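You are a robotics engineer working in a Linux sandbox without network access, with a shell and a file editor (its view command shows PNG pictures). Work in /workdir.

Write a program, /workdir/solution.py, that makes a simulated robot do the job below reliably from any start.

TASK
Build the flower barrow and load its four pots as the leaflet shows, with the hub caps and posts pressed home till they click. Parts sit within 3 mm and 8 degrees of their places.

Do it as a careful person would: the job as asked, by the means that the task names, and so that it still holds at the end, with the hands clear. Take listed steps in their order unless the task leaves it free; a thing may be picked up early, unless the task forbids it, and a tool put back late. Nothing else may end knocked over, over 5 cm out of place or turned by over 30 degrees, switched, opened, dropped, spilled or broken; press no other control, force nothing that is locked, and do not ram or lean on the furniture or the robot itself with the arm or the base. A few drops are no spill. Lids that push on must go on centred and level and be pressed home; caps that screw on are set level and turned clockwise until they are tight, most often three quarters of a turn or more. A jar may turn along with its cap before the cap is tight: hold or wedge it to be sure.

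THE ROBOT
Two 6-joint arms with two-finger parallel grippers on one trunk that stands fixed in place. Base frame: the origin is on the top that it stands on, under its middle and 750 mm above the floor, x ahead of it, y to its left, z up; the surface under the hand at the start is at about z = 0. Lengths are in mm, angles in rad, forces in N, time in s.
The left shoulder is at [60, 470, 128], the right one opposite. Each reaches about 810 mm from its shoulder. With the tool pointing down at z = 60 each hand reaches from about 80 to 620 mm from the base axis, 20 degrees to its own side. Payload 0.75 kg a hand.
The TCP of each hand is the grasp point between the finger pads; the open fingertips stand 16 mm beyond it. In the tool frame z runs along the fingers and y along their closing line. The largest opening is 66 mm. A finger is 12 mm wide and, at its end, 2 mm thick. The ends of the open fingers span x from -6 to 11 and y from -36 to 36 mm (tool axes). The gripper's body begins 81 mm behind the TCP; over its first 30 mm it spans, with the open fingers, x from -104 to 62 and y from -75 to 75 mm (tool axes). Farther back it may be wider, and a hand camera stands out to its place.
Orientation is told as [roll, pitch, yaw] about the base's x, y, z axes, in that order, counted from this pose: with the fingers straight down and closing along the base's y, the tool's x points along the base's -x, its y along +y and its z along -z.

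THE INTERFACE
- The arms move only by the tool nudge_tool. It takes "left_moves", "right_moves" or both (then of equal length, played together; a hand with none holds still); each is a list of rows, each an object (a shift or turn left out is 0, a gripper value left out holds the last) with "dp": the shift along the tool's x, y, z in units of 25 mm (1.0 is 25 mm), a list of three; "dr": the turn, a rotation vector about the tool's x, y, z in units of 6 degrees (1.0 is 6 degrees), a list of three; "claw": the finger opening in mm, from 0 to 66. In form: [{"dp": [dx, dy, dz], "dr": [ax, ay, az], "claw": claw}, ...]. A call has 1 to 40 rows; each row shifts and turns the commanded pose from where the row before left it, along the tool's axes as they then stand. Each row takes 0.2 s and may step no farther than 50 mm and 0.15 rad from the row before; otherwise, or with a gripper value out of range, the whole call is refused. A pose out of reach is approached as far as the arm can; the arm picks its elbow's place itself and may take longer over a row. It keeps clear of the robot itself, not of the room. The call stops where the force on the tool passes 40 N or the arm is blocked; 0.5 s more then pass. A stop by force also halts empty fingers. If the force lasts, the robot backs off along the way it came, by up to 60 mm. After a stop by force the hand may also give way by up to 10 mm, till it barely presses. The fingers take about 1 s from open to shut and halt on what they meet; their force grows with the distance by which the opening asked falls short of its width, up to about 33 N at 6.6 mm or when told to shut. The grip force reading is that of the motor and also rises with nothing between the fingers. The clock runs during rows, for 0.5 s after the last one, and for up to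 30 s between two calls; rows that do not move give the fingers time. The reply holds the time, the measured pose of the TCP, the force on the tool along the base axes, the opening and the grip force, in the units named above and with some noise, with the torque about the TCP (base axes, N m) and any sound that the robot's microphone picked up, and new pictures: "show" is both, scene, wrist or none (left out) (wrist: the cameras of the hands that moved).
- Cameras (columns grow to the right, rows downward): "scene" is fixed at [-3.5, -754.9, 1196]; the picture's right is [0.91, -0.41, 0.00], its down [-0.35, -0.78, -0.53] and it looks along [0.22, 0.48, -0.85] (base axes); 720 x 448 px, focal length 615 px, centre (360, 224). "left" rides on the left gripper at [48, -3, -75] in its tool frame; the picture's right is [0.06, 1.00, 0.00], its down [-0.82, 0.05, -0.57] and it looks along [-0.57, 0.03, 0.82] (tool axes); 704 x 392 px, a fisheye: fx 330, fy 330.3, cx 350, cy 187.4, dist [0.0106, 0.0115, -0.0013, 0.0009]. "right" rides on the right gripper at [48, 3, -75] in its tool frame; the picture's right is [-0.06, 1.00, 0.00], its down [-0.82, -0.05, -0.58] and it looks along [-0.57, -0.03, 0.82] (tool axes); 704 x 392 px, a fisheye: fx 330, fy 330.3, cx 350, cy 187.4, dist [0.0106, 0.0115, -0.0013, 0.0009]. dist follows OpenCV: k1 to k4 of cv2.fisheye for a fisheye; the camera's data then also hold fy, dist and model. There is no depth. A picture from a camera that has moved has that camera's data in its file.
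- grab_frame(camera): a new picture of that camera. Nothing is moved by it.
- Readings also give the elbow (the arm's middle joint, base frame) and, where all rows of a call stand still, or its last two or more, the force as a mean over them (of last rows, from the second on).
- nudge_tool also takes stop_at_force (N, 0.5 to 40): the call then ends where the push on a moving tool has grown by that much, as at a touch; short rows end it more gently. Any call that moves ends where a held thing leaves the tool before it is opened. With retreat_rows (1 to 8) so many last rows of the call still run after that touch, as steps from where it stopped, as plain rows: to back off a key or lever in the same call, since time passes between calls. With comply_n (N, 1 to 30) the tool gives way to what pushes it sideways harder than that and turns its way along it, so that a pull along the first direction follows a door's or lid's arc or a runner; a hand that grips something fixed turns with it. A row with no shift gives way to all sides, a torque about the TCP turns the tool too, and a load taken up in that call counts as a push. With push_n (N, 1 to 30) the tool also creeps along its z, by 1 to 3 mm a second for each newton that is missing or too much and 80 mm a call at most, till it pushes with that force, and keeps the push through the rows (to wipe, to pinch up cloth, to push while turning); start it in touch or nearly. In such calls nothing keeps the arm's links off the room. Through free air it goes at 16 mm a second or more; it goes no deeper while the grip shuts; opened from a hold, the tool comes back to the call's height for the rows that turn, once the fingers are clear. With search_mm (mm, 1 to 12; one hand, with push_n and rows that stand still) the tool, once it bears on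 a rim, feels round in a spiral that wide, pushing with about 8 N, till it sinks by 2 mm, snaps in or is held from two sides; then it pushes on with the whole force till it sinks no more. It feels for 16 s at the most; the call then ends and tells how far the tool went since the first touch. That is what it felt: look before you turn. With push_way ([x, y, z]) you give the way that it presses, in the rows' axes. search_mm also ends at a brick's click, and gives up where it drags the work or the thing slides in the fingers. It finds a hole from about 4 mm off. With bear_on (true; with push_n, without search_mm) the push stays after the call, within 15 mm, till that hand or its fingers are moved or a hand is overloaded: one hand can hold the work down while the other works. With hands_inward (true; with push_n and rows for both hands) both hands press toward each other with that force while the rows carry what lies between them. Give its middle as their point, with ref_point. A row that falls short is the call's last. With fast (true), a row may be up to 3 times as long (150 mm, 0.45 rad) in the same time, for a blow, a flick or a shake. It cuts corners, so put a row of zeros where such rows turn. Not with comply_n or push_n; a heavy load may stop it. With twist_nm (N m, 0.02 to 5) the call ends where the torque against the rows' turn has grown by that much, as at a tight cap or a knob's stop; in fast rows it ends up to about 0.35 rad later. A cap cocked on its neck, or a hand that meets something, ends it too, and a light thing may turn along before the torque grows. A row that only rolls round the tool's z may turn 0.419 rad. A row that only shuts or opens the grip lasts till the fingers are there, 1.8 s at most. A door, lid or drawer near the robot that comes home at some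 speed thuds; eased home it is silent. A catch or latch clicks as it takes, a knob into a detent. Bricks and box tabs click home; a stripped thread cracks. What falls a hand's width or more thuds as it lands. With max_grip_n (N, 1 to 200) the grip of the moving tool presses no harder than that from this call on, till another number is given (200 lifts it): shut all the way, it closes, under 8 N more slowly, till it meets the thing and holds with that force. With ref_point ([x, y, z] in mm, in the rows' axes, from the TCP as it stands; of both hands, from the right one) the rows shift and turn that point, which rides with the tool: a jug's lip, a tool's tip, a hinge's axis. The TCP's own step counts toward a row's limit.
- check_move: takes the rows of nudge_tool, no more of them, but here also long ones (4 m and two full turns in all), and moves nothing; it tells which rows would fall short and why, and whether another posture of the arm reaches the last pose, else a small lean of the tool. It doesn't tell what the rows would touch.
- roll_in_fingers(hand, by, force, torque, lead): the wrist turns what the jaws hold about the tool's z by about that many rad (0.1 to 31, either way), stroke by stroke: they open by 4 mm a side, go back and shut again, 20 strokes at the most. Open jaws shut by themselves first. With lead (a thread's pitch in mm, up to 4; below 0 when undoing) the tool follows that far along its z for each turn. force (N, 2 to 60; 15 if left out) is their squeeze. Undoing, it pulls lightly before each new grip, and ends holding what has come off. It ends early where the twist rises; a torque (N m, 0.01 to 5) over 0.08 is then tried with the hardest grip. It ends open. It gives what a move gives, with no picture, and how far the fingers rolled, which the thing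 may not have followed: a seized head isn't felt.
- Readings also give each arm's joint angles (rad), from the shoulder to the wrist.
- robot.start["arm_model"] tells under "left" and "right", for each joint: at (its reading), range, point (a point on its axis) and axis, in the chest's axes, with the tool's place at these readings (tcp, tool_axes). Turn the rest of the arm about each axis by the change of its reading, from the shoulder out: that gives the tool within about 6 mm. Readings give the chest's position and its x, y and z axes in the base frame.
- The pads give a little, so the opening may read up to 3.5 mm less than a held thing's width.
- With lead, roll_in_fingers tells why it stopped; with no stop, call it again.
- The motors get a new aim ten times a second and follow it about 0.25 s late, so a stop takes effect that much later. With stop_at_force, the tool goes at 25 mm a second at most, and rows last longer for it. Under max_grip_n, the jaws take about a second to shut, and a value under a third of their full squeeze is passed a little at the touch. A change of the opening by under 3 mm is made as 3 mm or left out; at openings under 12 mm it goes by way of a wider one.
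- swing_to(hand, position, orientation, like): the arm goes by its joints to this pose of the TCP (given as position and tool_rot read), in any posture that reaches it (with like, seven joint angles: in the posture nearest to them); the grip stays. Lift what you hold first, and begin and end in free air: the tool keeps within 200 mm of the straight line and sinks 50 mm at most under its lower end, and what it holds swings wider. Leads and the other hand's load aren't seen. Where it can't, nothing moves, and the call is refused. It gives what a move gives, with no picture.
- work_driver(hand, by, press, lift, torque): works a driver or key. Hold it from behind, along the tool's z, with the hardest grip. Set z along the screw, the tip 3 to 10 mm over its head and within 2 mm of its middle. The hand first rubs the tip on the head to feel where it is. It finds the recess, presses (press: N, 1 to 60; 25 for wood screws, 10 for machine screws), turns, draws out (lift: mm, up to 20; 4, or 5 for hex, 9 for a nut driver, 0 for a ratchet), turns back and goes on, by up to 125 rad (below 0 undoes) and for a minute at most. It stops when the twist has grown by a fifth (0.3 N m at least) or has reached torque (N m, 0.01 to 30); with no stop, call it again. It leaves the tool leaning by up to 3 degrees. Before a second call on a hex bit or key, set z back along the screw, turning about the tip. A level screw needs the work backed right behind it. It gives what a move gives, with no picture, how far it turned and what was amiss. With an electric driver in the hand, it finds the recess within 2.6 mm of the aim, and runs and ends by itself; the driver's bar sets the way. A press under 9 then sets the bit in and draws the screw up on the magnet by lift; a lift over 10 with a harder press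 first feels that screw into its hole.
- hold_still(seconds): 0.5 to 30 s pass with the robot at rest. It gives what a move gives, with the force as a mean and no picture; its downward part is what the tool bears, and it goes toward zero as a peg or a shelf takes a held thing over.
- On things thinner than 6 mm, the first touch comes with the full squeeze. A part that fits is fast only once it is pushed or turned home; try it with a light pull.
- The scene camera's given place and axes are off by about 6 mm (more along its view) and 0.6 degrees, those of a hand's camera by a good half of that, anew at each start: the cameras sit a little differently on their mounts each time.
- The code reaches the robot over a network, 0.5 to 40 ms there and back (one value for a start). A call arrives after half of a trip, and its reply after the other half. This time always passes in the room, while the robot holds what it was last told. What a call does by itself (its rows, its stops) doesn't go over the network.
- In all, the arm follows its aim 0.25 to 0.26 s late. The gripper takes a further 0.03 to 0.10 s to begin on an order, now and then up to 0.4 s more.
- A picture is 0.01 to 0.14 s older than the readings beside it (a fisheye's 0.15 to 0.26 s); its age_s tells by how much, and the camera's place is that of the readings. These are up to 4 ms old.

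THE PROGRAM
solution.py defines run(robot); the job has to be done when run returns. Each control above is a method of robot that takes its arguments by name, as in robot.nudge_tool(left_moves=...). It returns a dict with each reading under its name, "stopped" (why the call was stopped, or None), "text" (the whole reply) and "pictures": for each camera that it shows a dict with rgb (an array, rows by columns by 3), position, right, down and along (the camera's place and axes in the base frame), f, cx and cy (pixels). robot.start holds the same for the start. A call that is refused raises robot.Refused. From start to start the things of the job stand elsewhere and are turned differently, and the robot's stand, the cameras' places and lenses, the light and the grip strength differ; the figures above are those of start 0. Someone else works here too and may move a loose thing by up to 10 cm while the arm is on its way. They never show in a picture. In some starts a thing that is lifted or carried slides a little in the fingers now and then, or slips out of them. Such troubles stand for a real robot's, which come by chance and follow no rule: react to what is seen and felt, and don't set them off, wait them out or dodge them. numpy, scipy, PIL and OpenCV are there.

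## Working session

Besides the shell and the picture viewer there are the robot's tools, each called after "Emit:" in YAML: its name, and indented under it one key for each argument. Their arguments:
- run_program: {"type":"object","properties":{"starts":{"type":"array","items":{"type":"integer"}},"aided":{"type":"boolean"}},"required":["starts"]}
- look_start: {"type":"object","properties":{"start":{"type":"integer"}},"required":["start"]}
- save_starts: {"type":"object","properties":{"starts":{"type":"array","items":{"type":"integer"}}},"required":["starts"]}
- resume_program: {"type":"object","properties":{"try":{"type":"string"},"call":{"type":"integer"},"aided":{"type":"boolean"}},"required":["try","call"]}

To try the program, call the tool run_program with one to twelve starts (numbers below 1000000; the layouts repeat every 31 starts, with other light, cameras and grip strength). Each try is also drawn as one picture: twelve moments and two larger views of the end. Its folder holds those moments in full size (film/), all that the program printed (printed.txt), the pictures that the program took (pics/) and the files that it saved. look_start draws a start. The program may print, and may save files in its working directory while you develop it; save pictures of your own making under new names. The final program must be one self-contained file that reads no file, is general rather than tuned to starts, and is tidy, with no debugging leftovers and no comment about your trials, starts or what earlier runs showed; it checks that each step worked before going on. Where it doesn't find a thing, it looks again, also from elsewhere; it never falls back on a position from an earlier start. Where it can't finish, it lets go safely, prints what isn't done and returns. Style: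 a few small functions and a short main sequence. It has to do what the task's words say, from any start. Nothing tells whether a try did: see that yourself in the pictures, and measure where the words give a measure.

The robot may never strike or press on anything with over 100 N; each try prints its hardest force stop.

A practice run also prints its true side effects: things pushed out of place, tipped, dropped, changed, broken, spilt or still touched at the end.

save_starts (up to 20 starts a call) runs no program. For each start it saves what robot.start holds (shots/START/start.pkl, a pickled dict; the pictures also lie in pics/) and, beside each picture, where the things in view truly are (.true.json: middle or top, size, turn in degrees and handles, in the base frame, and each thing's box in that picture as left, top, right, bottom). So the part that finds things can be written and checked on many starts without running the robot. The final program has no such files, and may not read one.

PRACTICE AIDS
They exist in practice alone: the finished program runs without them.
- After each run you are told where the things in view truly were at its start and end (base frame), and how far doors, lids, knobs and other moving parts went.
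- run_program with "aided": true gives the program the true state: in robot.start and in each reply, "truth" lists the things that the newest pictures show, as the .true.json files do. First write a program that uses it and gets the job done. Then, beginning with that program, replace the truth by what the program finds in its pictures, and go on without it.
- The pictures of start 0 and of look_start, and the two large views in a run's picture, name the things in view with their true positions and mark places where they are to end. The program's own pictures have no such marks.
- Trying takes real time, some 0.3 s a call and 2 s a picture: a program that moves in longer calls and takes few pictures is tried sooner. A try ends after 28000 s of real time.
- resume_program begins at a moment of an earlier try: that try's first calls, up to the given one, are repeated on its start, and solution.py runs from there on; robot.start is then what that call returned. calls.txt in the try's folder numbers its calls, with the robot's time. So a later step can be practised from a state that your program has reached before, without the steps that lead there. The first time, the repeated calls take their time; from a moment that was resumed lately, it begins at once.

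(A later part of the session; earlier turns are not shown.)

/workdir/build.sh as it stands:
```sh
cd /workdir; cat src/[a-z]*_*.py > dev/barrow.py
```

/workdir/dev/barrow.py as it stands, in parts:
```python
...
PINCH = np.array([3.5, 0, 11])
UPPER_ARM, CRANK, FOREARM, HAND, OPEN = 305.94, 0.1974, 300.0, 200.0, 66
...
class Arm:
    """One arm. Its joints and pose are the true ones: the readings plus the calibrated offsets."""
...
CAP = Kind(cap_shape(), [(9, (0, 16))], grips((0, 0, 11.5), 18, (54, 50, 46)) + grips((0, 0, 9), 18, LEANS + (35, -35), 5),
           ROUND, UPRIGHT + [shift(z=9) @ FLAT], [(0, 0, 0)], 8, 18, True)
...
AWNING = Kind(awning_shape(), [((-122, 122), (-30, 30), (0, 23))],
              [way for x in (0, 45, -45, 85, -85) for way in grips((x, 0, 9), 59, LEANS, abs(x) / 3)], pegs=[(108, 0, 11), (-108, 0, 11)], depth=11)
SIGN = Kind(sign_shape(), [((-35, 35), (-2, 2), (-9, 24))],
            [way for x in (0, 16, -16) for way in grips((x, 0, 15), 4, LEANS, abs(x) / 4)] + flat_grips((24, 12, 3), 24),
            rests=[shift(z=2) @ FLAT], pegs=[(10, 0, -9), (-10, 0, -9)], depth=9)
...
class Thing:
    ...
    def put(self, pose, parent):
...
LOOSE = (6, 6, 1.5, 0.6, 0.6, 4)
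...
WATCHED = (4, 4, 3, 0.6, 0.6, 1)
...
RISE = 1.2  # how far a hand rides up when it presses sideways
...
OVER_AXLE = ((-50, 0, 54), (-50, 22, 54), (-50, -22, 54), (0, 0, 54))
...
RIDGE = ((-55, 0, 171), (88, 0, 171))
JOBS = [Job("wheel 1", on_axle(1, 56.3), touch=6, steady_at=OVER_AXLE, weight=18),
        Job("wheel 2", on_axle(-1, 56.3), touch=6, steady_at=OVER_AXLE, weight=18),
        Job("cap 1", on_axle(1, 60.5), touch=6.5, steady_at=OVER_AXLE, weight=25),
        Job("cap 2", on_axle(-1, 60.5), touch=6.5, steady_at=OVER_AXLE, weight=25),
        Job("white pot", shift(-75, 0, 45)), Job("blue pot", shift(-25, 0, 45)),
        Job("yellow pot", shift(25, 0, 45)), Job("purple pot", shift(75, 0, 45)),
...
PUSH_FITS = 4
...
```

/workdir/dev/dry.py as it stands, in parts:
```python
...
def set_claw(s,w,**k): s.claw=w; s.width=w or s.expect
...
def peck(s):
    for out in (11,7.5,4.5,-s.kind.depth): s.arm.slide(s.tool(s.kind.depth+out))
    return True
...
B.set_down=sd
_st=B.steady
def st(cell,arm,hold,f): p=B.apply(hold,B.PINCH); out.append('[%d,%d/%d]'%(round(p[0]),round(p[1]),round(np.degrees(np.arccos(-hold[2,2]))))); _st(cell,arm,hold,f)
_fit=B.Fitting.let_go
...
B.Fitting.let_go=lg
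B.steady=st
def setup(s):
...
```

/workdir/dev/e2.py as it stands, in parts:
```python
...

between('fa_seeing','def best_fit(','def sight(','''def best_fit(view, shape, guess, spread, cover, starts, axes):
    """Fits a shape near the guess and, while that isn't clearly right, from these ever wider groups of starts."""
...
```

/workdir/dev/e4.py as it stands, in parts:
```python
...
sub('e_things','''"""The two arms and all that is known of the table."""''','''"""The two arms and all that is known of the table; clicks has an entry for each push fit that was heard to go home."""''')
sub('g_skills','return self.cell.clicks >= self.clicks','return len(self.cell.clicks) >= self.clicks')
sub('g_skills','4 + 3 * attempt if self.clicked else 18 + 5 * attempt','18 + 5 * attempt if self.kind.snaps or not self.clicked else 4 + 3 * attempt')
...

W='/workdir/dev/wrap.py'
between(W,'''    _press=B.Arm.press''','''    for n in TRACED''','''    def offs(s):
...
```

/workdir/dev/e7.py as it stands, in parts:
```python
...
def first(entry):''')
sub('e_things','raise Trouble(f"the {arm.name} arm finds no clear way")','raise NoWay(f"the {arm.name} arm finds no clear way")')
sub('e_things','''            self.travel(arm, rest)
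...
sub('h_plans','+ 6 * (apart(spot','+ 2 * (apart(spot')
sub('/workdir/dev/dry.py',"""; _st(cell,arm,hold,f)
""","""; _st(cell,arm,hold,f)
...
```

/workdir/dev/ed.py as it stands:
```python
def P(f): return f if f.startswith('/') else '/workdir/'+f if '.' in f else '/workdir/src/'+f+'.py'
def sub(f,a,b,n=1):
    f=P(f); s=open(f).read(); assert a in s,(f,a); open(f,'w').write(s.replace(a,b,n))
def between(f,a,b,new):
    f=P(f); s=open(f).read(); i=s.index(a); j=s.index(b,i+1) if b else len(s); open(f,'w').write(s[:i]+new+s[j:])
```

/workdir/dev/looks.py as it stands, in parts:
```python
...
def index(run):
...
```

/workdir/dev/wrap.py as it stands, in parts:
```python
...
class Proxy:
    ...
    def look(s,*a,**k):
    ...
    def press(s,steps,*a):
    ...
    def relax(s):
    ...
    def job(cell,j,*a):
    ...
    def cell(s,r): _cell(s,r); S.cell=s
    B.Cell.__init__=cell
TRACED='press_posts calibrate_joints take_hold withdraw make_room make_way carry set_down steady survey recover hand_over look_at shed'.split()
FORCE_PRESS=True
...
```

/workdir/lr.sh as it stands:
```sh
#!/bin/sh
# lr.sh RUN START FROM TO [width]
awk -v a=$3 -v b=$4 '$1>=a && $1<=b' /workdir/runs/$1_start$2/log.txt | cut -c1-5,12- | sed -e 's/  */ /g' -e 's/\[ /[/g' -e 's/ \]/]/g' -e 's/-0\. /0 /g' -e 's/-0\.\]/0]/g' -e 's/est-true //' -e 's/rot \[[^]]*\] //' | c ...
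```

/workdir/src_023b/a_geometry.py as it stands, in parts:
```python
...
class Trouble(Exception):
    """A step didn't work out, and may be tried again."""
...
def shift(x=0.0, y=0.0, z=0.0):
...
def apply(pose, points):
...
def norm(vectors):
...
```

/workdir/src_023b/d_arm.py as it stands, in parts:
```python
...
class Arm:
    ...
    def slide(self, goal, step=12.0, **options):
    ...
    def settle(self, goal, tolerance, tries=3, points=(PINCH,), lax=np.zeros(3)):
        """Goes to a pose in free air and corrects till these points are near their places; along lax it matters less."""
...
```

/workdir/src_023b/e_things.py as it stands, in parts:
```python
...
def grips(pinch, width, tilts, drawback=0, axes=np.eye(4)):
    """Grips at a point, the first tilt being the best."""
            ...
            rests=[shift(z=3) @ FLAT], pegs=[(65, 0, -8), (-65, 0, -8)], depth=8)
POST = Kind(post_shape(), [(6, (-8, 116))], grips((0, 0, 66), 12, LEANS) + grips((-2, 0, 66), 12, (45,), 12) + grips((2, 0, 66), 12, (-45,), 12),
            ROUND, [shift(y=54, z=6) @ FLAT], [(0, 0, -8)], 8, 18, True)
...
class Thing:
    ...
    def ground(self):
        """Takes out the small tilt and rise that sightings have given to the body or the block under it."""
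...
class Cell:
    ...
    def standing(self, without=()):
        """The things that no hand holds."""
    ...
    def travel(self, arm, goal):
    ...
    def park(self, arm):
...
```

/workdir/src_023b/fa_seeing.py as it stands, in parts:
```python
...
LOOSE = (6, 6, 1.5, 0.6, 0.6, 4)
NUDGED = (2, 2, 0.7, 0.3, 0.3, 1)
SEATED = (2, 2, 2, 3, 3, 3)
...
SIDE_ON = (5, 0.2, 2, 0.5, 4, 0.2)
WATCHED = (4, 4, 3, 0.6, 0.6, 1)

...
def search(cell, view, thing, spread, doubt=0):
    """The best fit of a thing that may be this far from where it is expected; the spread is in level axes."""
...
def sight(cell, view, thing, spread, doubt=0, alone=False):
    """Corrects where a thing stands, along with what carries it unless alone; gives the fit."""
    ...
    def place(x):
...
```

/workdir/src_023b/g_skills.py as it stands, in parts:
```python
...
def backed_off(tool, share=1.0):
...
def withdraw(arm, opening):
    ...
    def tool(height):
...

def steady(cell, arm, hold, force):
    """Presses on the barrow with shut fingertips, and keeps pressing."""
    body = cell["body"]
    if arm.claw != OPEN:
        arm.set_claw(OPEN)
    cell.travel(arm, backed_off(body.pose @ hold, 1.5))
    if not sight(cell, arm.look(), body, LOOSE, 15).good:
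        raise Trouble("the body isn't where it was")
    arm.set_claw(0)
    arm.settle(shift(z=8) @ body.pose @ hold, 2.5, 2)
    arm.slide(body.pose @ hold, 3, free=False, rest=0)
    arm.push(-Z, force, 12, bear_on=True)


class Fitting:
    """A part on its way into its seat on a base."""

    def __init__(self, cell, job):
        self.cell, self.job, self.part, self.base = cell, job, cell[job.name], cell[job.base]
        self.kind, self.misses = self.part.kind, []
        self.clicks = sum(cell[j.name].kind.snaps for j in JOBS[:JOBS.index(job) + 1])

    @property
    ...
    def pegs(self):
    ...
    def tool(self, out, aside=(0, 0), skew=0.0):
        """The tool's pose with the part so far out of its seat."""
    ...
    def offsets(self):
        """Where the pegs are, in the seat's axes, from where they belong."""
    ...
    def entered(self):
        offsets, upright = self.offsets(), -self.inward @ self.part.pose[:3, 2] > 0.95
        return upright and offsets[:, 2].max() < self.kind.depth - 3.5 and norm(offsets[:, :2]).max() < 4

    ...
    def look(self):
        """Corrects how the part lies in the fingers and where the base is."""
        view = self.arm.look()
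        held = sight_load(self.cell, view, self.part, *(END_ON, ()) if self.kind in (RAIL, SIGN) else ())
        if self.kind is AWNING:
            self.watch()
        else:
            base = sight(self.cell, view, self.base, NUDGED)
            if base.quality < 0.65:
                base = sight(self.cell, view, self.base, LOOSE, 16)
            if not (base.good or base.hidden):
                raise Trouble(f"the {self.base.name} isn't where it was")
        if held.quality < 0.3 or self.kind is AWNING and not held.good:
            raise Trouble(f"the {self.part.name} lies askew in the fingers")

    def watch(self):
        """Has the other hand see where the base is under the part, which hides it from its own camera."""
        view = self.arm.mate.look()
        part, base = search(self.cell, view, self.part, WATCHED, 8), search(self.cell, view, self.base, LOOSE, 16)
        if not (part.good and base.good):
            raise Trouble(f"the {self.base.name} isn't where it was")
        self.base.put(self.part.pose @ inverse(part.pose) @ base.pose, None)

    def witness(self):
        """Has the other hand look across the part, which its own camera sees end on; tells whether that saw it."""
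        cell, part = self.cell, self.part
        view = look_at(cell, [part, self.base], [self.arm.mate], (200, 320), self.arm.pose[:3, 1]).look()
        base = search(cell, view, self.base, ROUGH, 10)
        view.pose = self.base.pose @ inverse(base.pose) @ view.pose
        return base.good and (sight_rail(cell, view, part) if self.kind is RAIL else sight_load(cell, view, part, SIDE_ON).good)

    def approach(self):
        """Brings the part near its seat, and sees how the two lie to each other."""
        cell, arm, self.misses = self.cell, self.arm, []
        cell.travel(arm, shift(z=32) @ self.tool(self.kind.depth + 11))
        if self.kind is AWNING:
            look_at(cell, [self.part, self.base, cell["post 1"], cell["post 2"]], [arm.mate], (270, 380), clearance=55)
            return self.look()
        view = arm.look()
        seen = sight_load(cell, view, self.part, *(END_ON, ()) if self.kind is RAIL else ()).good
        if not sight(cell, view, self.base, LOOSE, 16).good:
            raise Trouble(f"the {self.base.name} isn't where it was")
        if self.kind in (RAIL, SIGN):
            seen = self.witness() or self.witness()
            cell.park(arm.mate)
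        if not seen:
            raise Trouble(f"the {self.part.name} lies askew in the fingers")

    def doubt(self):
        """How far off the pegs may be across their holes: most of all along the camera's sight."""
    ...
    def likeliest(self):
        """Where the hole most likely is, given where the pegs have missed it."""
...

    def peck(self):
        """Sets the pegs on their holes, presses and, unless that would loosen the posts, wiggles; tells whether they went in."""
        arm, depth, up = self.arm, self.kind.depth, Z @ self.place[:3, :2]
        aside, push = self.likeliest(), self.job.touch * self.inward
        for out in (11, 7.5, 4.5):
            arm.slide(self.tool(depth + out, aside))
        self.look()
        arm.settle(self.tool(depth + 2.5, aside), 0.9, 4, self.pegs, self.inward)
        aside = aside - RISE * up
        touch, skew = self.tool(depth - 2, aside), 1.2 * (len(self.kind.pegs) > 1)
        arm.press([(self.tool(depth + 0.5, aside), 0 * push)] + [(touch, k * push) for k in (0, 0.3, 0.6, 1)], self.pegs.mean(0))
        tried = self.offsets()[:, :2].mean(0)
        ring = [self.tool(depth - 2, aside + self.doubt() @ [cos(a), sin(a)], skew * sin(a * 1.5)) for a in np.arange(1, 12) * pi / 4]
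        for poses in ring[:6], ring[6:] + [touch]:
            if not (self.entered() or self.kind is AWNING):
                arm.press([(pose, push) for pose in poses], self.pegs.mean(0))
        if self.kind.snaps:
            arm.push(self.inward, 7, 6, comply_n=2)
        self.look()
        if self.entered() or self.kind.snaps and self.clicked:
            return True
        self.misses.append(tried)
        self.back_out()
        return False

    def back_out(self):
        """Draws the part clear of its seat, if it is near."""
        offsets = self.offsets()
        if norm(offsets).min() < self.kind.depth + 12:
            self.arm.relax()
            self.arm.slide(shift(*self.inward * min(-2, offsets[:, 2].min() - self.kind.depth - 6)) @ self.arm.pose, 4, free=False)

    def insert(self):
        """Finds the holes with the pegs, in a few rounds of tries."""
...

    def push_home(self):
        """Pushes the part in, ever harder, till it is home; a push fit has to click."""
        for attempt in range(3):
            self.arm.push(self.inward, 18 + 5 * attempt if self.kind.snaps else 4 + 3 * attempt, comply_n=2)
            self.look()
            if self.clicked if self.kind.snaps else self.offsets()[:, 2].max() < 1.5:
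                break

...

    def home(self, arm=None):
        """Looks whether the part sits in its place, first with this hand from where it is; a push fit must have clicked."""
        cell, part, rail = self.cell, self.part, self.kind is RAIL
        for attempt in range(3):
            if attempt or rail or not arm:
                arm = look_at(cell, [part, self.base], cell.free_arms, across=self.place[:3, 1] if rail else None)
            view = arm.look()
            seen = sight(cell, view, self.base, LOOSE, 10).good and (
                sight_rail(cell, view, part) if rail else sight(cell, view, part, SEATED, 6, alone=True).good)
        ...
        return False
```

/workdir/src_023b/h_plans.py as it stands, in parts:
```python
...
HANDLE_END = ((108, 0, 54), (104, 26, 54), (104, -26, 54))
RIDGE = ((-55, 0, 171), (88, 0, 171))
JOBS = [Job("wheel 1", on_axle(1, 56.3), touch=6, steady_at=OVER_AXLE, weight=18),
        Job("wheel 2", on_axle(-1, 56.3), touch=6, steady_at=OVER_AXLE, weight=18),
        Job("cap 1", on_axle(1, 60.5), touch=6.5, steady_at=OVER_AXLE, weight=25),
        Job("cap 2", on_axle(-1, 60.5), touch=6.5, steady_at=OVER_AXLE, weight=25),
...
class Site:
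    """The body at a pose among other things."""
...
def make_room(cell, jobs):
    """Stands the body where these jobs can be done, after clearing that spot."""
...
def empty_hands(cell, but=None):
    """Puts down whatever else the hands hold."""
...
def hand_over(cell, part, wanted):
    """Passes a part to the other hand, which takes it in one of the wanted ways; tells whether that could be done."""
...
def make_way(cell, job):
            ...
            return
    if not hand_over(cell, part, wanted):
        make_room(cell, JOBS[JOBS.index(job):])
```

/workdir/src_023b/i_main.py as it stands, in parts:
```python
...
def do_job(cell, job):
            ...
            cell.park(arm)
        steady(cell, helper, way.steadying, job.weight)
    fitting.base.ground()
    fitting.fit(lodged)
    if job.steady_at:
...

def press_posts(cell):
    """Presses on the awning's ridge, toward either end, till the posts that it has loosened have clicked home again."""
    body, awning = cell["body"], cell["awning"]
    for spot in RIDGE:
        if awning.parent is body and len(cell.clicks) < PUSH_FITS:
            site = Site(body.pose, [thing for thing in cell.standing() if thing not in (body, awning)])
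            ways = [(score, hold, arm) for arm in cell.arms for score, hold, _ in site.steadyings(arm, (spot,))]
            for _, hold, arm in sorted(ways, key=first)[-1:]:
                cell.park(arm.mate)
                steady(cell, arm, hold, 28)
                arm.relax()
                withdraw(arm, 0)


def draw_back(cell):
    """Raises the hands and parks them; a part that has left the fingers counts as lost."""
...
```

View /workdir/v/a.png

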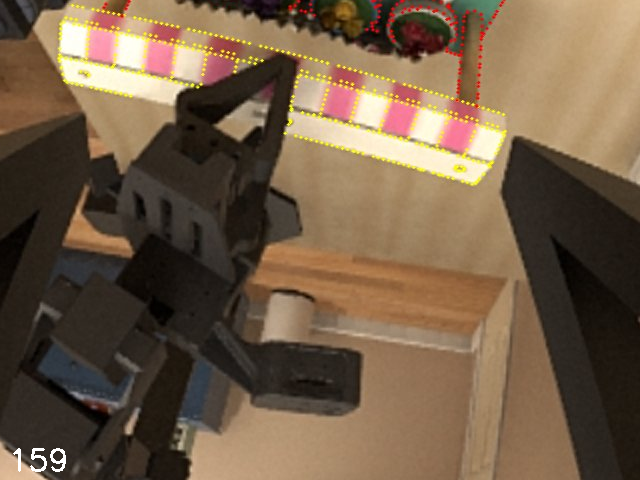

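```bash
cd /workdir/dev; cat > e24.py <<'E'
from ed import *
sub('fa_seeing','NUDGED = (2, 2, 0.7, 0.3, 0.3, 1)','SHOVED = (6, 6, 1, 0.1, 0.1, 4)\nNUDGED = (2, 2, 0.7, 0.15, 0.15, 1)')
sub('g_skills','base = sight(self.cell, view, self.base, LOOSE, 16)\n            if not (base.good or base.hidden)','base = sight(self.cell, view, self.base, SHOVED, 16)\n            if not (base.good or base.hidden)')
between('g_skills','        view = self.arm.mate.look()\n        part, base','    def witness','''        view = self.arm.mate.look()
        part = search(self.cell, view, self.part, WATCHED, 8)
        view.pose = shift(*(self.part.pose - part.pose)[:3, 3]) @ view.pose
        self.base.ground()
        if not (part.good and sight(self.cell, view, self.base, WATCHED_BASE, 16).good):
            raise Trouble(f"the {self.base.name} isn't where it was")

''')
sub('fa_seeing','WATCHED = (4, 4, 3, 0.6, 0.6, 1)','WATCHED = (4, 4, 3, 0.6, 0.6, 0.6)\nWATCHED_BASE = (6, 6, 4, 0.6, 0.6, 4)')
sub('g_skills','''        cell.travel(arm, shift(z=32) @ self.tool(self.kind.depth + 11))
''','''        self.base.ground()
        cell.travel(arm, shift(z=32) @ self.tool(self.kind.depth + 11))
''')
sub('i_main','''    fitting.base.ground()
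''','')
between('g_skills','def steady(','class Fitting','''def touch(cell, arm, hold):
    """Sets shut fingertips on the barrow."""
    body = cell["body"]
    if arm.claw != OPEN:
        arm.set_claw(OPEN)
    cell.travel(arm, backed_off(body.pose @ hold, 1.5))
    if not sight(cell, arm.look(), body, LOOSE, 15).good:
        raise Trouble("the body isn't where it was")
    arm.set_claw(0)
    arm.settle(shift(z=8) @ body.pose @ hold, 2.5, 2)
    arm.slide(body.pose @ hold, 3, free=False, rest=0)


def press_till_click(cell, arm):
    """Presses straight down, ever harder, till all push fits have clicked, and eases off the same way."""
    spot, lead, forces = arm.pose, np.zeros(3), [5, 11, 17, 22, 26, 30, 33]
    while forces:
        arm.press([(shift(*lead) @ spot, -forces[0] * Z)])
        lead += 0.7 * (apply(spot, PINCH) - apply(arm.pose, PINCH)) * [1, 1, 0]
        forces = forces[1:] if len(cell.clicks) < PUSH_FITS else []
    arm.press([(shift(*lead * share) @ spot, -17 * share * Z) for share in (1, 0.5, 0)] + [(shift(z=8) @ spot, 0 * Z)])


''')
sub('i_main','''        steady(cell, helper, way.steadying, job.weight)
''','''        touch(cell, helper, way.steadying)
        helper.push(-Z, job.weight, 12, bear_on=True)
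''')
between('i_main','def press_posts','def draw_back','''def press_posts(cell):
    """Presses on the awning's ridge, toward either end, till the posts that it has loosened have clicked home again."""
    body, awning = cell["body"], cell["awning"]
    for spot in RIDGE * 3:
        if awning.parent is body and len(cell.clicks) < PUSH_FITS:
            site = Site(body.pose, [thing for thing in cell.standing() if thing not in (body, awning)])
            ways = [(score, hold, arm) for arm in cell.arms for score, hold, _ in site.steadyings(arm, (spot,))]
            for _, hold, arm in sorted(ways, key=first)[-1:]:
                cell.park(arm.mate)
                touch(cell, arm, hold)
                press_till_click(cell, arm)
                withdraw(arm, 0)


''')
sub('h_plans','RIDGE = ((-55, 0, 171), (88, 0, 171))','RIDGE = ((-60, 0, 171), (88, 0, 171))')
sub('h_plans','touch=6.5, steady_at=OVER_AXLE, weight=25','touch=6.5, steady_at=OVER_AXLE, weight=29',2)
between('g_skills','    def peck(self)','    def back_out','''    def lower(self, aside):
        """Lets the part down in short steps, each aimed anew so as not to bend the posts, till it is well in or held up."""
        for sunk in (-0.5, 2, 4.5, 7):
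            self.arm.slide(self.tool(self.kind.depth - sunk, aside), free=False)
            if self.offsets()[:, 2].mean() > self.kind.depth - sunk + 3:
                break

    def wiggle(self, aside):
        """Presses the pegs on their holes and, till they go in, rubs them round."""
        arm, depth, push, skew = self.arm, self.kind.depth, self.job.touch * self.inward, 1.2 * (len(self.kind.pegs) > 1)
        ring = [self.tool(depth - 2, aside + self.doubt() @ [cos(a), sin(a)], skew * sin(a * 1.5)) for a in np.arange(1, 12) * pi / 4]
        for poses in ring[:6], ring[6:] + [self.tool(depth - 2, aside)]:
            if not self.entered():
                arm.press([(pose, push) for pose in poses], self.pegs.mean(0))

    def peck(self):
        """Sets the pegs on their holes and feels for these; tells whether they went in."""
        arm, depth, aside, push = self.arm, self.kind.depth, self.likeliest(), self.job.touch * self.inward
        for out in (11, 7.5, 4.5):
            arm.slide(self.tool(depth + out, aside))
        self.look()
        arm.settle(self.tool(depth + 2.5, aside), 0.9, 4, self.pegs, self.inward)
        aside = aside - RISE * Z @ self.place[:3, :2]
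        if self.on_posts:
            self.lower(aside)
        else:
            steps = [(self.tool(depth - 2, aside), k * push) for k in (0, 0.3, 0.6, 1)]
            arm.press([(self.tool(depth + 0.5, aside), 0 * push)] + steps, self.pegs.mean(0))
        tried = self.offsets()[:, :2].mean(0)
        if self.kind is not AWNING:
            self.wiggle(aside)
        if self.kind.snaps:
            arm.push(self.inward, 7, 6, comply_n=2)
        self.look()
        if self.entered() or self.kind.snaps and self.clicked:
            return True
        self.misses.append(tried)
        self.back_out()
        return False

''')
sub('g_skills','''        self.kind, self.misses = self.part.kind, []
''','''        self.kind, self.misses, self.on_posts = self.part.kind, [], self.part.kind in (AWNING, SIGN)
''')
between('g_skills','    def push_home(self)','    def home(','''    def push_home(self, again):
        """Pushes the part in, ever harder, till it is home; a push fit has to click. A cap slides in the fingers, so one push is all."""
        for attempt in range(again, again + (1 if self.kind is CAP else 3)):
            self.arm.push(self.inward, min(30, 18 + 5 * attempt) if self.kind.snaps else 4 + 3 * attempt, comply_n=2)
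            self.look()
            if self.clicked if self.kind.snaps else self.offsets()[:, 2].max() < 1.5:
                return
            if not self.entered():
                raise Trouble(f"the {self.part.name} has missed its seat")

    def let_go(self):
        arm = self.arm
        if not self.on_posts:
            arm.relax()
        self.part.homes.append((self.base, self.job.seat))
        self.part.put(self.place if self.on_posts or self.kind.snaps and self.clicked else self.part.pose, self.base)
        withdraw(arm, arm.width + 7)
        arm.set_claw(OPEN)

    def fit(self, lodged):
        """Takes the held part home and lets go; after a trouble it leaves the part clear of its seat, or home."""
        try:
            if not lodged:
                self.insert()
            if lodged or not self.on_posts:
                self.push_home(lodged)
        except Trouble:
            if not (self.kind.snaps and self.clicked):
                self.back_out()
                raise
        self.let_go()

''')
sub('e_things','grips((-2, 0, 66), 12, (45,), 12)','grips((-2, 0, 66), 12, (45,), 28)')
between('h_plans','    if not hand_over(cell, part, wanted):','','''    if hand_over(cell, part, wanted):
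        return
    if wanted and part.parent in cell.arms:
        empty_hands(cell)
    else:
        make_room(cell, JOBS[JOBS.index(job):])


''')
sub('dev/wrap.py',"set_down steady survey","set_down touch press_till_click survey")
sub('dev/dry.py',"_st=B.steady","_st=B.touch")
sub('dev/dry.py',"def st(cell,arm,hold,f)","def st(cell,arm,hold)")
sub('dev/dry.py',"_st(cell,arm,hold,f)","_st(cell,arm,hold)")
sub('dev/dry.py',"B.steady=st","B.touch=st; B.Arm.press=lambda *a:None")
sub('dev/dry.py',"    for out in (11,7.5,4.5,-s.kind.depth)","    for out in (11,7.5,4.5,-s.kind.depth)")
E
python e24.py; cd ..; sh build.sh; grep -n "post" dev/dry.py | head -3; cd dev; (timeout 280 python dry.py 9 3 4 6 8 10 11 12 > /tmp/d1.txt & timeout 280 python dry.py 14 16 19 20 21 25 26 27 > /tmp/d2.txt; wait); cat /tmp/d1.txt /tmp/d2.txt | cut -c1-220
```

```text
49:        B.press_posts(cell)Traceback (most recent call last):
  File "/workdir/dev/dry.py", line 48, in <module>
    for j in B.JOBS: B.do_job(cell,j)
                     ~~~~~~~~^^^^^^^^
  File "/workdir/dev/barrow.py", line 2005, in do_job
    fitting.fit(lodged)
    ~~~~~~~~~~~^^^^^^^^
  File "/workdir/dev/barrow.py", line 1683, in fit
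    self.push_home(lodged)
    ~~~~~~~~~~~~~~^^^^^^^^
  File "/workdir/dev/barrow.py", line 1660, in push_home
    for attempt in range(again, again + (1 if self.kind is CAP else 3)):
                   ~~~~~^^^^^^^^^^^^^^^^^^^^^^^^^^^^^^^^^^^^^^^^^^^^^^^
TypeError: 'numpy.bool' object cannot be interpreted as an integer
Traceback (most recent call last):
  File "/workdir/dev/dry.py", line 48, in <module>
    for j in B.JOBS: B.do_job(cell,j)
                     ~~~~~~~~^^^^^^^^
  File "/workdir/dev/barrow.py", line 2005, in do_job
    fitting.fit(lodged)
    ~~~~~~~~~~~^^^^^^^^
  File "/workdir/dev/barrow.py", line 1683, in fit
    self.push_home(lodged)
    ~~~~~~~~~~~~~~^^^^^^^^
  File "/workdir/dev/barrow.py", line 1660, in push_home
    for attempt in range(again, again + (1 if self.kind is CAP else 3)):
                   ~~~~~^^^^^^^^^^^^^^^^^^^^^^^^^^^^^^^^^^^^^^^^^^^^^^^
TypeError: 'numpy.bool' object cannot be interpreted as an integer
```

```bash
cd /workdir/dev; python - <<'E'
from ed import *
sub('g_skills','return upright and offsets[:, 2].max() < self.kind.depth - 3.5 and norm(offsets[:, :2]).max() < 4','return bool(upright and offsets[:, 2].max() < self.kind.depth - 3.5 and norm(offsets[:, :2]).max() < 4)')
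E
cd ..; sh build.sh; cd dev; (timeout 280 python dry.py 9 3 4 6 8 10 11 12 > /tmp/d1.txt & timeout 280 python dry.py 14 16 19 20 21 25 26 27 > /tmp/d2.txt; wait); cat /tmp/d1.txt /tmp/d2.txt | cut -c1-200
```

```text
9 37/44s OK L:body ->(210,-10,-14) [0,0/38] [dy 182] [0,0/38] [dy -4] R:cap1 ->(120,160,0) L:cap1 [-50,0/0] [dy 183] [-50,0/0] [dy 168] [dy 74] [-60,0/20] [88,0/20] [-60,0/20] [88,0/20] [-60,0/20] [88
3 15/23s OK R:bluepot ->(320,-340,0) R:cap2 ->(320,-215,0) L:body ->(230,10,-150) [0,0/38] [dy 46] [0,0/38] [dy 144] [-50,0/0] [dy 185] L:cap2 [-50,0/20] [dy 199] [dy 143] [-60,0/20] [88,0/20] [-60,0/
4 10/17s OK R:body ->(230,-10,0) [0,0/38] [dy 150] R:wheel2 [0,0/38] [dy 150] L:cap1 [-50,0/0] [dy 201] [-50,0/0] [dy 198] [dy 79] [-60,0/20] [88,0/20] [-60,0/20] [88,0/20] [-60,0/20] [88,0/20]
6 12/19s OK R:cap1 ->(245,-190,0) R:body ->(230,-10,-30) [0,0/38] [dy 144] [0,0/38] [dy 46] L:cap1 [-50,0/0] [dy 209] [-50,0/0] [dy 170] [dy 143] [-60,0/20] [88,0/20] [-60,0/20] [88,0/20] [-60,0/20] [
8 14/21s OK R:cap2 ->(195,-215,0) R:body ->(230,-10,-165) R:wheel1 [0,0/38] [dy 107] [0,0/38] [dy 103] [-50,0/0] [dy 192] L:cap2 [-50,0/0] [dy 208] [dy 101] [-60,0/20] [88,0/20] [-60,0/20] [88,0/20] [
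10 11/19s OK L:body ->(230,10,0) [0,0/38] [dy 150] R:wheel2 [0,0/38] [dy 150] L:cap1 [-50,0/0] [dy 240] [-50,0/0] [dy 198] [dy 79] [-60,0/20] [88,0/20] [-60,0/20] [88,0/20] [-60,0/20] [88,0/20]
11 10/17s OK R:body ->(230,10,165) R:wheel1 [0,0/38] [dy 103] [0,0/38] [dy 105] [-50,0/0] [dy 216] L:cap2 [-50,0/0] [dy 215] L:bluepot [dy 71] [-60,0/20] [88,0/20] [-60,0/20] [88,0/20] [-60,0/20] [88,
12 13/22s OK R:whitepot ->(245,-215,0) R:bluepot ->(445,-290,0) R:body ->(230,-10,-165) R:wheel1 [0,0/38] [dy 107] [0,0/38] [dy 103] [-50,0/0] [dy 168] R:cap2 ->(195,135,0) L:cap2 [-50,0/0] [dy 216] [
14 13/20s OK R:yellowpot ->(270,-265,0) L:body ->(210,10,-14) [0,0/38] [dy 182] [0,0/38] [dy -4] L:cap1 [-50,0/0] [dy 183] [-50,0/0] [dy 168] [dy 74] [-60,0/20] [88,0/20] [-60,0/20] [88,0/20] [-60,0/2
16 13/20s OK L:body ->(230,-10,-30) [0,0/38] [dy 144] [0,0/38] [dy 46] L:cap1 [-50,0/0] [dy 230] [-50,0/0] [dy 170] [dy 143] [-60,0/20] [88,0/20] [-60,0/20] [88,0/20] [-60,0/20] [88,0/20]
19 16/25s OK R:awning ->(120,-165,0) R:wheel1 [0,0/38] [dy 91] [0,0/38] [dy 18] [-50,0/20] [dy 272] R:cap2 ->(120,-65,0) L:cap2 [-50,22/0] [dy 276] [dy 12] [-60,0/20] [88,0/20] [-60,0/20] [88,0/20] [-
20 14/22s OK R:awning ->(345,-390,90) L:body ->(230,30,180) [0,0/38] [dy -56] [0,0/38] [dy 150] [-50,0/20] [dy 247] R:cap2 ->(120,160,0) L:cap2 [-50,22/0] [dy 220] L:whitepot [dy 28] [-60,0/20] [88,0/
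21 14/21s OK R:body ->(250,-10,180) R:wheel1 [0,0/38] [dy 56] [-50,22/0] [dy 222] [-50,0/0] [dy 221] L:cap2 [-50,0/0] [dy 221] [dy 118] [-60,0/20] [88,0/20] [-60,0/20] [88,0/20] [-60,0/20] [88,0/20]
25 16/26s OK L:body ->(210,-10,-14) [0,0/38] [dy 182] [0,0/38] [dy -4] R:cap1 ->(120,210,0) L:cap1 [-50,0/0] [dy 183] [-50,0/0] [dy 168] [dy 74] [-60,0/20] [88,0/20] [-60,0/20] [88,0/20] [-60,0/20] [8
26 12/19s OK R:yellowpot ->(145,-315,0) R:body ->(250,-10,180) R:wheel1 [0,0/38] [dy 56] [0,0/38] [dy 56] [-50,0/20] [dy 247] R:cap2 ->(145,185,0) L:cap2 [-50,0/0] [dy 201] L:bluepot [dy 118] [-60,0/2
27 14/25s OK R:cap2 ->(245,-265,0) L:body ->(230,-10,-30) [0,0/38] [dy 144] [0,0/38] [dy 46] R:cap1 ->(195,185,0) L:cap1 [-50,0/20] [dy 192] [-50,0/0] [dy 170] L:purplepot [dy 143] [-60,0/20] [88,0/20
```

```bash
cd /workdir; cat src/fb_finding.py
```

```text
# ---------------------------------------------------------------- finding

def on_table(x, y):
    """Whether a thing may lie here."""
    reach = np.hypot(x - 60, abs(y) - 470)
    return (abs(x - 285) < 345) & (abs(y + 75) < 515) & (reach > 80) & (reach < 675) & (np.hypot(x, y) > 30)


TABLE = np.array([(x, y, 10.0) for x in range(-30, 620, 30) for y in range(-560, 440, 30)
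                  if 105 < hypot(x - 60, abs(y) - 470) < 640 and hypot(x, y) > 55])


def leaflet_portrait(dice):
    """Points on the leaflet's white face, on its drawings and on the table before it; by colour."""
    def face(y, up):
        return np.c_[135 / 297 * up, y, 265 / 297 * up]

    across, up = dice.uniform((-210, 0), (210, 1), (150, 2)).T
    drawings = np.repeat([(100, 48), (-93, 50), (155, 128), (52, 128), (-45, 128), (-150, 128)], 10, axis=0)
    return {PRINT: face(across, 297 * up ** 1.5), WOOD: np.c_[-4 - 25 * up, across, 0 * up][:50],
            INK: face(*(drawings + dice.normal(0, 6, drawings.shape)).T)}


def portrait(things, rest, dice):
    """Points on top of these things, with the first at rest, and on the table round them; by colour."""
    shape = Shape()
    for thing in things:
        shape.include(thing.kind.shape, rest @ inverse(things[0].pose) @ thing.pose)
    balls, eye = shape.balls, 5000 * Z
    spots = dice.uniform((balls[:, :3] - balls[:, 3:]).min(0) - 8, (balls[:, :3] + balls[:, 3:]).max(0) + 8, (9000, 3))
    rays = unit(spots * [1, 1, 0] - eye)
    (depth, colours), (wider, _), margin = shape.cast(eye, rays), shape.cast(eye, rays, 2), 5 + balls[:, 3].max() / 20
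    around = shape.cast(eye, rays, margin)[0] + margin
    colours[np.isinf(wider) & np.isfinite(around)] = WOOD
    points = eye + rays * np.where(colours == WOOD, around, depth)[:, None]
    return {colour: dice.choice(points[colours == colour], 4 + int((colours == colour).sum() ** 0.5)) for colour in set(colours) - {0, PLAIN}}


def evidence(cell, view, things, colours):
    """For each colour a map of where it shows unexplained, of where it could, and of how far the sight is free."""
    height, width = view.rgb.shape[:2]
    pixels = np.dstack(np.meshgrid(np.arange(1.5, width, 4), np.arange(1.5, height, 4))).reshape(-1, 2)
    depth, known = cell.cover(view, things).cast(view.pose[:3, 3], view.rays(pixels), 1.5)
    depth = np.minimum(depth, 2000) * view.shows(pixels, 6)
    depth, known = (cv2.resize(m.reshape(height // 4, -1).astype(np.float32), (width, height), interpolation=cv2.INTER_NEAREST) for m in (depth, known))
    maps = {}
    for colour in colours:
        tint = view.tints[PALE if colour == WOOD and WHITE not in colours and PRINT not in colours else colour]
        tint = cv2.dilate(tint, np.ones((3, 3))) / np.float32(255)
        telling = np.maximum(tint * (colour in (MOSS, PINK, PURPLE, GREEN, BLUE)), 1 - view.tints[DARK] / np.float32(255))
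        telling *= (known == 0) if colour == WOOD else (known != colour) & (known != PRINT)
        maps[colour] = cv2.merge([telling * (2 * tint - 1), telling, depth])
    return maps


def placed(places, points):
    """The points, for each (x, y, heading)."""
    c, s = np.cos(places[:, 2:]), np.sin(places[:, 2:])
    x, y, z = points.T
    return np.dstack([places[:, :1] + c * x - s * y, places[:, 1:2] + s * x + c * y, 0 * c + z])


def likeness(views, maps, looks, places):
    """How well the pictures bear out a portrait at each of these places, from -1 to 1."""
    scores = []
    for colour, points in looks.items():
        points, total = placed(places, points), 0
        for view, its_maps in zip(views, maps):
            read = sample(its_maps[colour], view.project(points))
            total += (read[..., :2] * (read[..., 2:] > norm(points - view.pose[:3, 3])[..., None] - 3)).mean(1) / len(views)
        scores.append(1.3 * total[:, 0] / (total[:, 1] + 0.3))
    return np.where(on_table(*places.T[:2]), 0.75 * np.average(scores, 0, [len(points) for points in looks.values()]) + 0.25 * np.min(scores, 0), -1)


def seeds(views, maps, looks, dice):
    """Places (x, y, heading) that put a point of a portrait on a pixel of its colour."""
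    places = [np.zeros((1, 3))]
    for (view, its_maps), colour in product(zip(views, maps), set(looks) - {WOOD, PALE}):
        pixels = np.argwhere((its_maps[colour][..., 0] > 0.3) & (its_maps[colour][..., 2] > 150))[:, ::-1]
        pixels = dice.permutation(pixels)[:6000]
        points, rays, eye = dice.choice(looks[colour], len(pixels)), view.rays(pixels), view.pose[:3, 3]
        spots = eye + rays * ((points[:, 2] - eye[2]) / np.minimum(rays[:, 2], -0.01))[:, None]
        angles = dice.uniform(-pi, pi, len(pixels))
        middles = spots[:, :2] @ [1, 1j] - points[:, :2] @ [1, 1j] * np.exp(1j * angles)
        found = np.c_[middles.real, middles.imag, angles]
        places.append(found[on_table(middles.real, middles.imag)][:1200 // len(views)])
    return np.vstack(places)


def likely_places(views, maps, looks, dice):
    """The few places, best first, where a portrait suits the pictures: (likeness, pose)."""
    size = max(norm(points[:, :2]).max() for points in looks.values())
    places = seeds(views, maps, looks, dice)
    for jitter in np.array([0.2, 0.12, 0.08, 0.05, 0.03, 0.02, 0.01, 0]) * (size + 15):
        scores, best = likeness(views, maps, looks, places), []
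        left = np.argsort(-scores)[:400]
        while len(left) and len(best) < 6 + jitter * 150 / (size + 15):
            best.append(left[0])
            gaps = places[left] - places[left[0]]
            left = left[norm(gaps[:, :2]) + size * abs(np.sin(gaps[:, 2] / 2)) > max(8, jitter)]
        places, scores = places[best], scores[best]
        steps = dice.standard_t(2, (len(best), 500 // len(best), 3)) * [jitter, jitter, jitter / size] / 2
        steps[:, 1, 2], steps[:, :2, :2], steps[:, 0, 2] = pi, 0, 0
        found, places = places, (places[:, None] + steps).reshape(-1, 3)
    return [(score, shift(x, y) @ turn("z", angle)) for score, (x, y, angle) in zip(scores, found)]


def guesses(cell, view, thing):
    """Where a lost thing may be, by this view: (likeness, carrier, pose on it). At first all things stand upright."""
    group = [thing] + [t for t in cell.riders(thing) if t is not thing and not t.lost]
    found = [(0.8, parent, local) for parent, local in thing.homes]
    for rest in thing.kind.rests[:None if cell.ready else 1]:
        looks = portrait(group, rest, cell.dice)
        turns, odds = EITHER_WAY if thing.kind is BODY else UPRIGHT, 1 if rest is thing.kind.rests[0] else 0.8
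        for score, place in likely_places([view], [evidence(cell, view, group, looks)], looks, cell.dice)[:3]:
            if score > 0.25 and all(apart(place @ rest, parent.pose @ local) > 15 for parent, local in thing.homes):
                found += [(score * odds, None, place @ s @ rest) for s in turns]
    return found


def detect(cell, views, thing):
    """Puts a thing where its colours and edges suit these views best; gives the share of its edges that are seen there."""
    best = (0.2, 0, thing.parent, thing.local)
    for view in views:
        for score, thing.parent, thing.local in guesses(cell, view, thing):
            thing.lost = False
            fit = search(cell, view, thing, SEATED if thing.parent else ROUGH)
            thing.put(fit.pose, thing.parent)
            merit = score * fit.quality * fit.count ** 0.1 * (fit.count >= 14)
            best = max(best, (merit, fit.quality, thing.parent, thing.local), key=first)
    _, quality, thing.parent, thing.local = best
    return quality


def still_there(cell, view, thing):
    """Tells whether a thing is plainly seen about where it was last."""
    fit = search(cell, view, thing, SEATED if thing.parent else ROUGH)
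    if fit.quality > 0.72 and fit.count > 50:
        thing.put(fit.pose, thing.parent)
        return True
    return False


def find(cell, views, thing):
    """Seeks a lost thing in these views and, in doubt, takes a closer look."""
    if thing.kind is LEAFLET:
        looks = leaflet_portrait(cell.dice)
        score, place = likely_places(views, [evidence(cell, view, [thing], looks) for view in views], looks, cell.dice)[0]
        thing.local, thing.lost = (place, False) if score > 0.14 else (thing.local, True)
        return
    if still_there(cell, views[-1], thing):
        thing.lost = False
        return
    quality = detect(cell, views, thing)
    thing.lost = True
    if quality and (quality < 0.72 or thing.parent is None and thing.pose[2, 2] < 0.9):
        quality = detect(cell, [look_at(cell, [thing], cell.free_arms, (190, 330)).look()], thing)
    thing.lost = quality < 0.5


def in_sight(view, cover):
    """How well a view shows each spot of the table, from 0 to 1."""
    eye = view.pose[:3, 3]
    depth, rays = norm(TABLE - eye), unit(TABLE - eye)
    shown = view.shows(view.project(TABLE), 22) & (cover.cast(eye, rays, 5)[0] > depth)
    return shown * np.clip((-rays[:, 2] - 0.55) / 0.15, 0, 1) * np.clip((660 - depth) / 100, 0, 1)


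def look_round(cell, odds):
    """Takes a picture of those spots of the table that have the best odds."""
    ways = []
    for arm in cell.free_arms:
        scenery = cell.scenery().include(arm.mate.hand_shape(arm.mate.joints))
        for tool in viewpoints(cell, arm, cell.dice.choice(TABLE, 250, p=odds / odds.sum()), (300, 450), (-35, 20)):
            ways.append((odds @ in_sight(*imagined(arm, tool, scenery)) / (1 + norm(arm.backward(tool) - arm.joints) / 20), arm, tool))
    if not ways:
        raise Trouble("no hand can get a look at the table")
    _, arm, tool = max(ways, key=first)
    cell.travel(arm, tool)
    return arm.look()


def survey(cell, things, least=1):
    """Looks over the table, first around where these things were, till all of them are found."""
    odds, views = 0.01 + sum(np.exp(-norm(TABLE - thing.pose[:3, 3]) / 50) for thing in things), []
    for thing in things:
        thing.lost = True
    while any(thing.lost for thing in things):
        if len(views) == 16:
            raise Trouble(f"the {next(thing.name for thing in things if thing.lost)} can't be found")
        views.append(look_round(cell, odds))
        odds = odds * (1 - 0.9 * in_sight(views[-1], cell.cover(views[-1])))
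        for thing in things * (len(views) >= least):
            if thing.lost:
                find(cell, views if len(views) == least or thing.kind is LEAFLET else views[-1:], thing)
```

```bash
cd /workdir; grep -h "!! " runs/0*/log.txt | sed 's/^.*!! //' | sed 's/[0-9.-]\+/N/g' | cut -c1-110 | sort | uniq -c | sort -rn | head -14; for f in runs/0*/log.txt; do grep -H -A1 -e "!! .*left the" -e "!! .*slip" $f | cut -c6-22,28-200 | sed 's/  */ /g' | cut -c1-170; done | head -50
```

```text
    170 None left hand would fall short: row N (row N: the arm would meet the robot's body; short by N mm and N rad; n
    160 None right hand would fall short: row N (row N: the arm would meet the robot's body; short by N mm and N rad; 
    136 None heard: snap
     94 None left hand would fall short: row N, N (row N: joint N at its end (N is at the shoulder); short by N mm and
     83 None right hand would fall short: row N, N (row N: joint N at its end (N is at the shoulder); short by N mm an
     38 None right hand would fall short: row N, N, N (row N: joint N at its end (N is at the shoulder); short by N mm
     34 None left hand would fall short: row N, N, N (row N: joint N at its end (N is at the shoulder); short by N mm 
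     21 None left hand would fall short: row N (row N: joint N at its end (N is at the shoulder); short by N mm and N 
     21 None heard: pop
     20 None right hand out of reach, approached as far as the arm can: row N (row N: the arm would meet the robot's b
     13 None right hand would fall short: row N (row N: joint N at its end (N is at the shoulder); short by N mm and N
     10 stopped in row N (left hand): the force on the tool passed its limit at N N (the readings are from after the s
      8 None heard: pop, pop
      7 stopped in row N (right hand): the force on the tool passed its limit at N N (the readings are from after the 
010_start14/log.t48 149.8 !! stopped in row 9 (left hand): the held thing left the tool; the commanded pose is now the measured one left joints allow a turn about the too
010_start14/log.t48 149.8 move l 24 to [230. 29.3 76.4] err [51. -7.3 74.9] rot [ -0.2 0.4 -67.7] F [-0.7 1.1 -0.4] w 0.0 
011_start10/log.t68 224.4 !! stopped in row 19 (left hand): the held thing left the tool; the commanded pose is now the measured one stopped in row 19 (left hand): the he
011_start10/log.t68 224.4 move l 18 to [198.3 65.9 85.6] err [6.7 4.4 1.3] rot [-0. 0.3 6.5] F [0.5 0.4 0.3] w 0.0 
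011_start8/log.tx5 249.2 !! stopped in row 4 (left hand): the held thing left the tool; the commanded pose is now the measured one stopped in row 4 (left hand): the held 
011_start8/log.tx5 249.2 move l 1 to [381.2 1.9 117.8] err [-10.6 10.1 -46.2] rot [-3. 5.1 1. ] F [ 0.5 -1.9 6.1] w 0.0 push [ -0.1 0.1 -30. ]
012_start41/log.t71 519.2 !! stopped in row 13 (left hand): the held thing left the tool; the commanded pose is now the measured one stops so far: 2|stopped in row 13 (le
012_start41/log.t71 519.2 move l 13 to [403.5 498.7 163.4] err [-22. -78.1 20. ] rot [-13.1 -3.4 7. ] F [-0.1 -0.6 0.9] w 0.0 
012_start52/log.t70 294.9 !! stopped in row 6 (left hand): the held thing left the tool; the commanded pose is now the measured one stopped in row 6 (left hand): the held
012_start52/log.t70 294.9 move l 3 to [227.9 -5.8 88.9] err [-0. 1.4 0.3] rot [-0. -0.2 -0.1] F [ 0. -0.3 -2. ] w 0.0 
022_start13/log.t62 398.2 !! stopped in row 37 (right hand): the held thing left the tool; the commanded pose is now the measured one stopped in row 37 (right hand): the 
022_start13/log.t62 398.2 move r 34 to [170.3 184.4 30.7] err [-0.4 -2. -6.1] rot [-0.3 0.5 0.4] F [-1.3 -4.4 4.9] w 0.0 

022_start13/log.t00 1216.0 !! stopped in row 10 (right hand): the held thing left the tool; the commanded pose is now the measured one heard: thud, thud|stopped in row 10
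022_start13/log.t00 1216.0 move r 15 to [180.4 -54.4 214.1] err [ 101.6 -282.3 67.5] rot [ 0.2 -0.4 117.1] F [ 0.8 0.3 -0.2] w 0.0 
022_start18/log.t70 1199.0 !! stopped in row 6 (right hand): the held thing left the tool; the commanded pose is now the measured one heard: thud|stopped in row 6 (right 
022_start18/log.t70 1199.0 move r 16 to [ 246.5 -420. 279. ] err [ 16.9 296.8 -7.6] rot [ 0.1 0.5 -141.9] F [-0.8 -1.3 -1.8] w 0.0 
022_start23/log.t46 1312.3 !! stopped in row 22 (right hand): the held thing left the tool; the commanded pose is now the measured one heard: thud|stopped in row 22 (righ
022_start23/log.t46 1312.3 move r 19 to [181.1 -80.3 209.6] err [-1.6 -1. -1.6] rot [ 0.5 -0.1 -0.1] F [-0.5 -2.5 -0.6] w 17.9 
022_start9/log.tx5 1347.3 !! stopped in row 12 (right hand): the held thing left the tool; the commanded pose is now the measured one heard: thud|stopped in row 12 (right
022_start9/log.tx5 1347.3 move r 9 to [ 265.2 -396.6 233.2] err [-1.6 -2.1 -0.1] rot [-0.2 -0.2 -0.2] F [-0.3 0. 0.3] w 0.0 
023_start23/log.t22 1093.2 !! stopped in row 24 (right hand): the held thing left the tool; the commanded pose is now the measured one stopped in row 24 (right hand): the
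023_start23/log.t22 1093.2 move r 21 to [227.9 -9.2 211.3] err [ 2.2 0.2 -1.2] rot [ 0.4 -0.2 -0.1] F [0.6 3.9 2.7] w 0.0 
```

```bash
cd /workdir; ./lr.sh 023 23 510 523 150 | grep -v -e LOOK | head -30; for x in "13 590 600" "18 560 570" "23 536 546"; do set -- $x; echo "--- 022 $1"; ./lr.sh 022 $1 $2 $3 130 | grep -e take_hold -e claw -e sight_load -e JOB -e TROUBLE -e "!! st" | tail -7; done
```

```text
 510 move l 5 to [320.4 -61.9 138.5] err [-0.8 0.8 -2.6] F [0.5 -0.4 -1.5] w 17.6 
 511 move l 4 to [315.4 -52.7 173.8] err [0.5 2.5 -2.2] F [-0.9 -0.3 -2.3] w 17.6 
 511 home left
 512 search body q 0.80 n 47 moved [0.1 -0.7 -0.3 0. 0.2 0.1] [[5.6 -0.9 -0.6] yaw -0.3 tilt 0.4/0]
 512 search post 2 q 0.97 n 98 moved [-0.9 0.9 1.2 0.3 0.4 0.] [[6.4 0.3 0] yaw 29.7 tilt 0.9/0]
 512 -> home True offsets [0 0 0.]
 512 press_posts
 512 === JOB awning real 1260s cpu 39s
 512 do_job awning
 513 move l 16 to [246.5 420. 279.] err [0.6 -1.3 -1.1] F [1.5 -0.7 1.3] w 17.6 
 513 take_hold right awning [3.5 0. 20.] 59
 514 claw r 66 -> 65.9 F [0.4 -0.3 -0.2]
 515 move r 16 to [431. -379.1 72.8] err [2. 4.1 4.8] F [-1.3 -0.3 -0.6] w 65.9 
 516 search awning q 0.96 n 463 moved [-0.8 0.6 -0.2 0.1 0.1 -0.1] [[7.2 0.9 -1.9] yaw 0.3 tilt 0.4/0]
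 517 move r 5 to [425.3 -393.2 30.1] err [0.7 1.2 0.] F [-0.4 0. 1.5] w 65.9 
 518 move r 2 to [425.2 -393.1 7.6] err [0.2 0. 0.7] F [1. -0.1 2.3] w 65.9 
 519 claw r 0 -> 58.1 F [-1.5 0.5 5.1]
 520 move r 4 to [425. -393.6 21.8] err [-2. -0.6 -4.5] F [-0.2 0.4 -3.2] w 58.1 
 521 move r 3 to [423. -394.2 42.3] err [-1.7 -0.3 -4.3] F [-0.4 0. -2.3] w 58.1 
 521 approach
 522 !! stopped in row 24 (right hand): the held thing left the tool; the commanded pose is now the measured one stopped in row 24 (right hand): the h
 522 move r 21 to [227.9 -9.2 211.3] err [2.2 0.2 -1.2] F [0.6 3.9 2.7] w 0.0 
 522 TROUBLE the right arm was stopped in row 24 (right hand): the held thing left the tool; the commanded pose is now the measured one
 522 back_out
 522 -> back_out None offsets [1.8 1.5 53.3] [1.8 1.2 52.3]
 522 recover
 523 relax l moved [-0.1 0.6 -0.1] F [-0.8 -0.4 -2.] 
--- 022 13
 591 claw l 66 -> 66.0 F [0.3 -0.5 0.6]
 593 claw r 0 -> 58.3 F [-0.6 -1.7 -2.4]
 596 sight_load awning q 0.89 n 408 moved [0.1 0. 0.2 0.1 -0.1 0] [[-3.8 1.9 -0.4] yaw -0.1 tilt 0.4/0]
 598 === JOB awning real 1146s cpu 44s
 600 !! stopped in row 10 (right hand): the held thing left the tool; the commanded pose is now the measured one heard: thud, thud
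 600 TROUBLE the right arm was stopped in row 10 (right hand): the held thing left the tool; the commanded pose is now the measure
--- 022 18
 561 === JOB awning real 1146s cpu 49s
 564 sight_load awning q 0.89 n 415 moved [0.1 0 0 -0.1 0 0.1] [[5.7 -4.2 0.7] yaw 0.1 tilt 0.3/0]
 564 TROUBLE the body isn't where it was
 566 claw l 66 -> 66.0 F [0.5 -0.1 -0.7]
 568 claw r 0 -> 58.4 F [0.2 1. 0.2]
 570 !! stopped in row 6 (right hand): the held thing left the tool; the commanded pose is now the measured one heard: thud|stoppe
 570 TROUBLE the right arm was stopped in row 6 (right hand): the held thing left the tool; the commanded pose is now the measured
--- 022 23
 536 TROUBLE the rail 2 isn't home
 539 claw l 66 -> 65.5 F [-0.4 -0.2 0.2]
 541 claw r 66 -> 65.5 F [-0.4 1.2 0.3]
```

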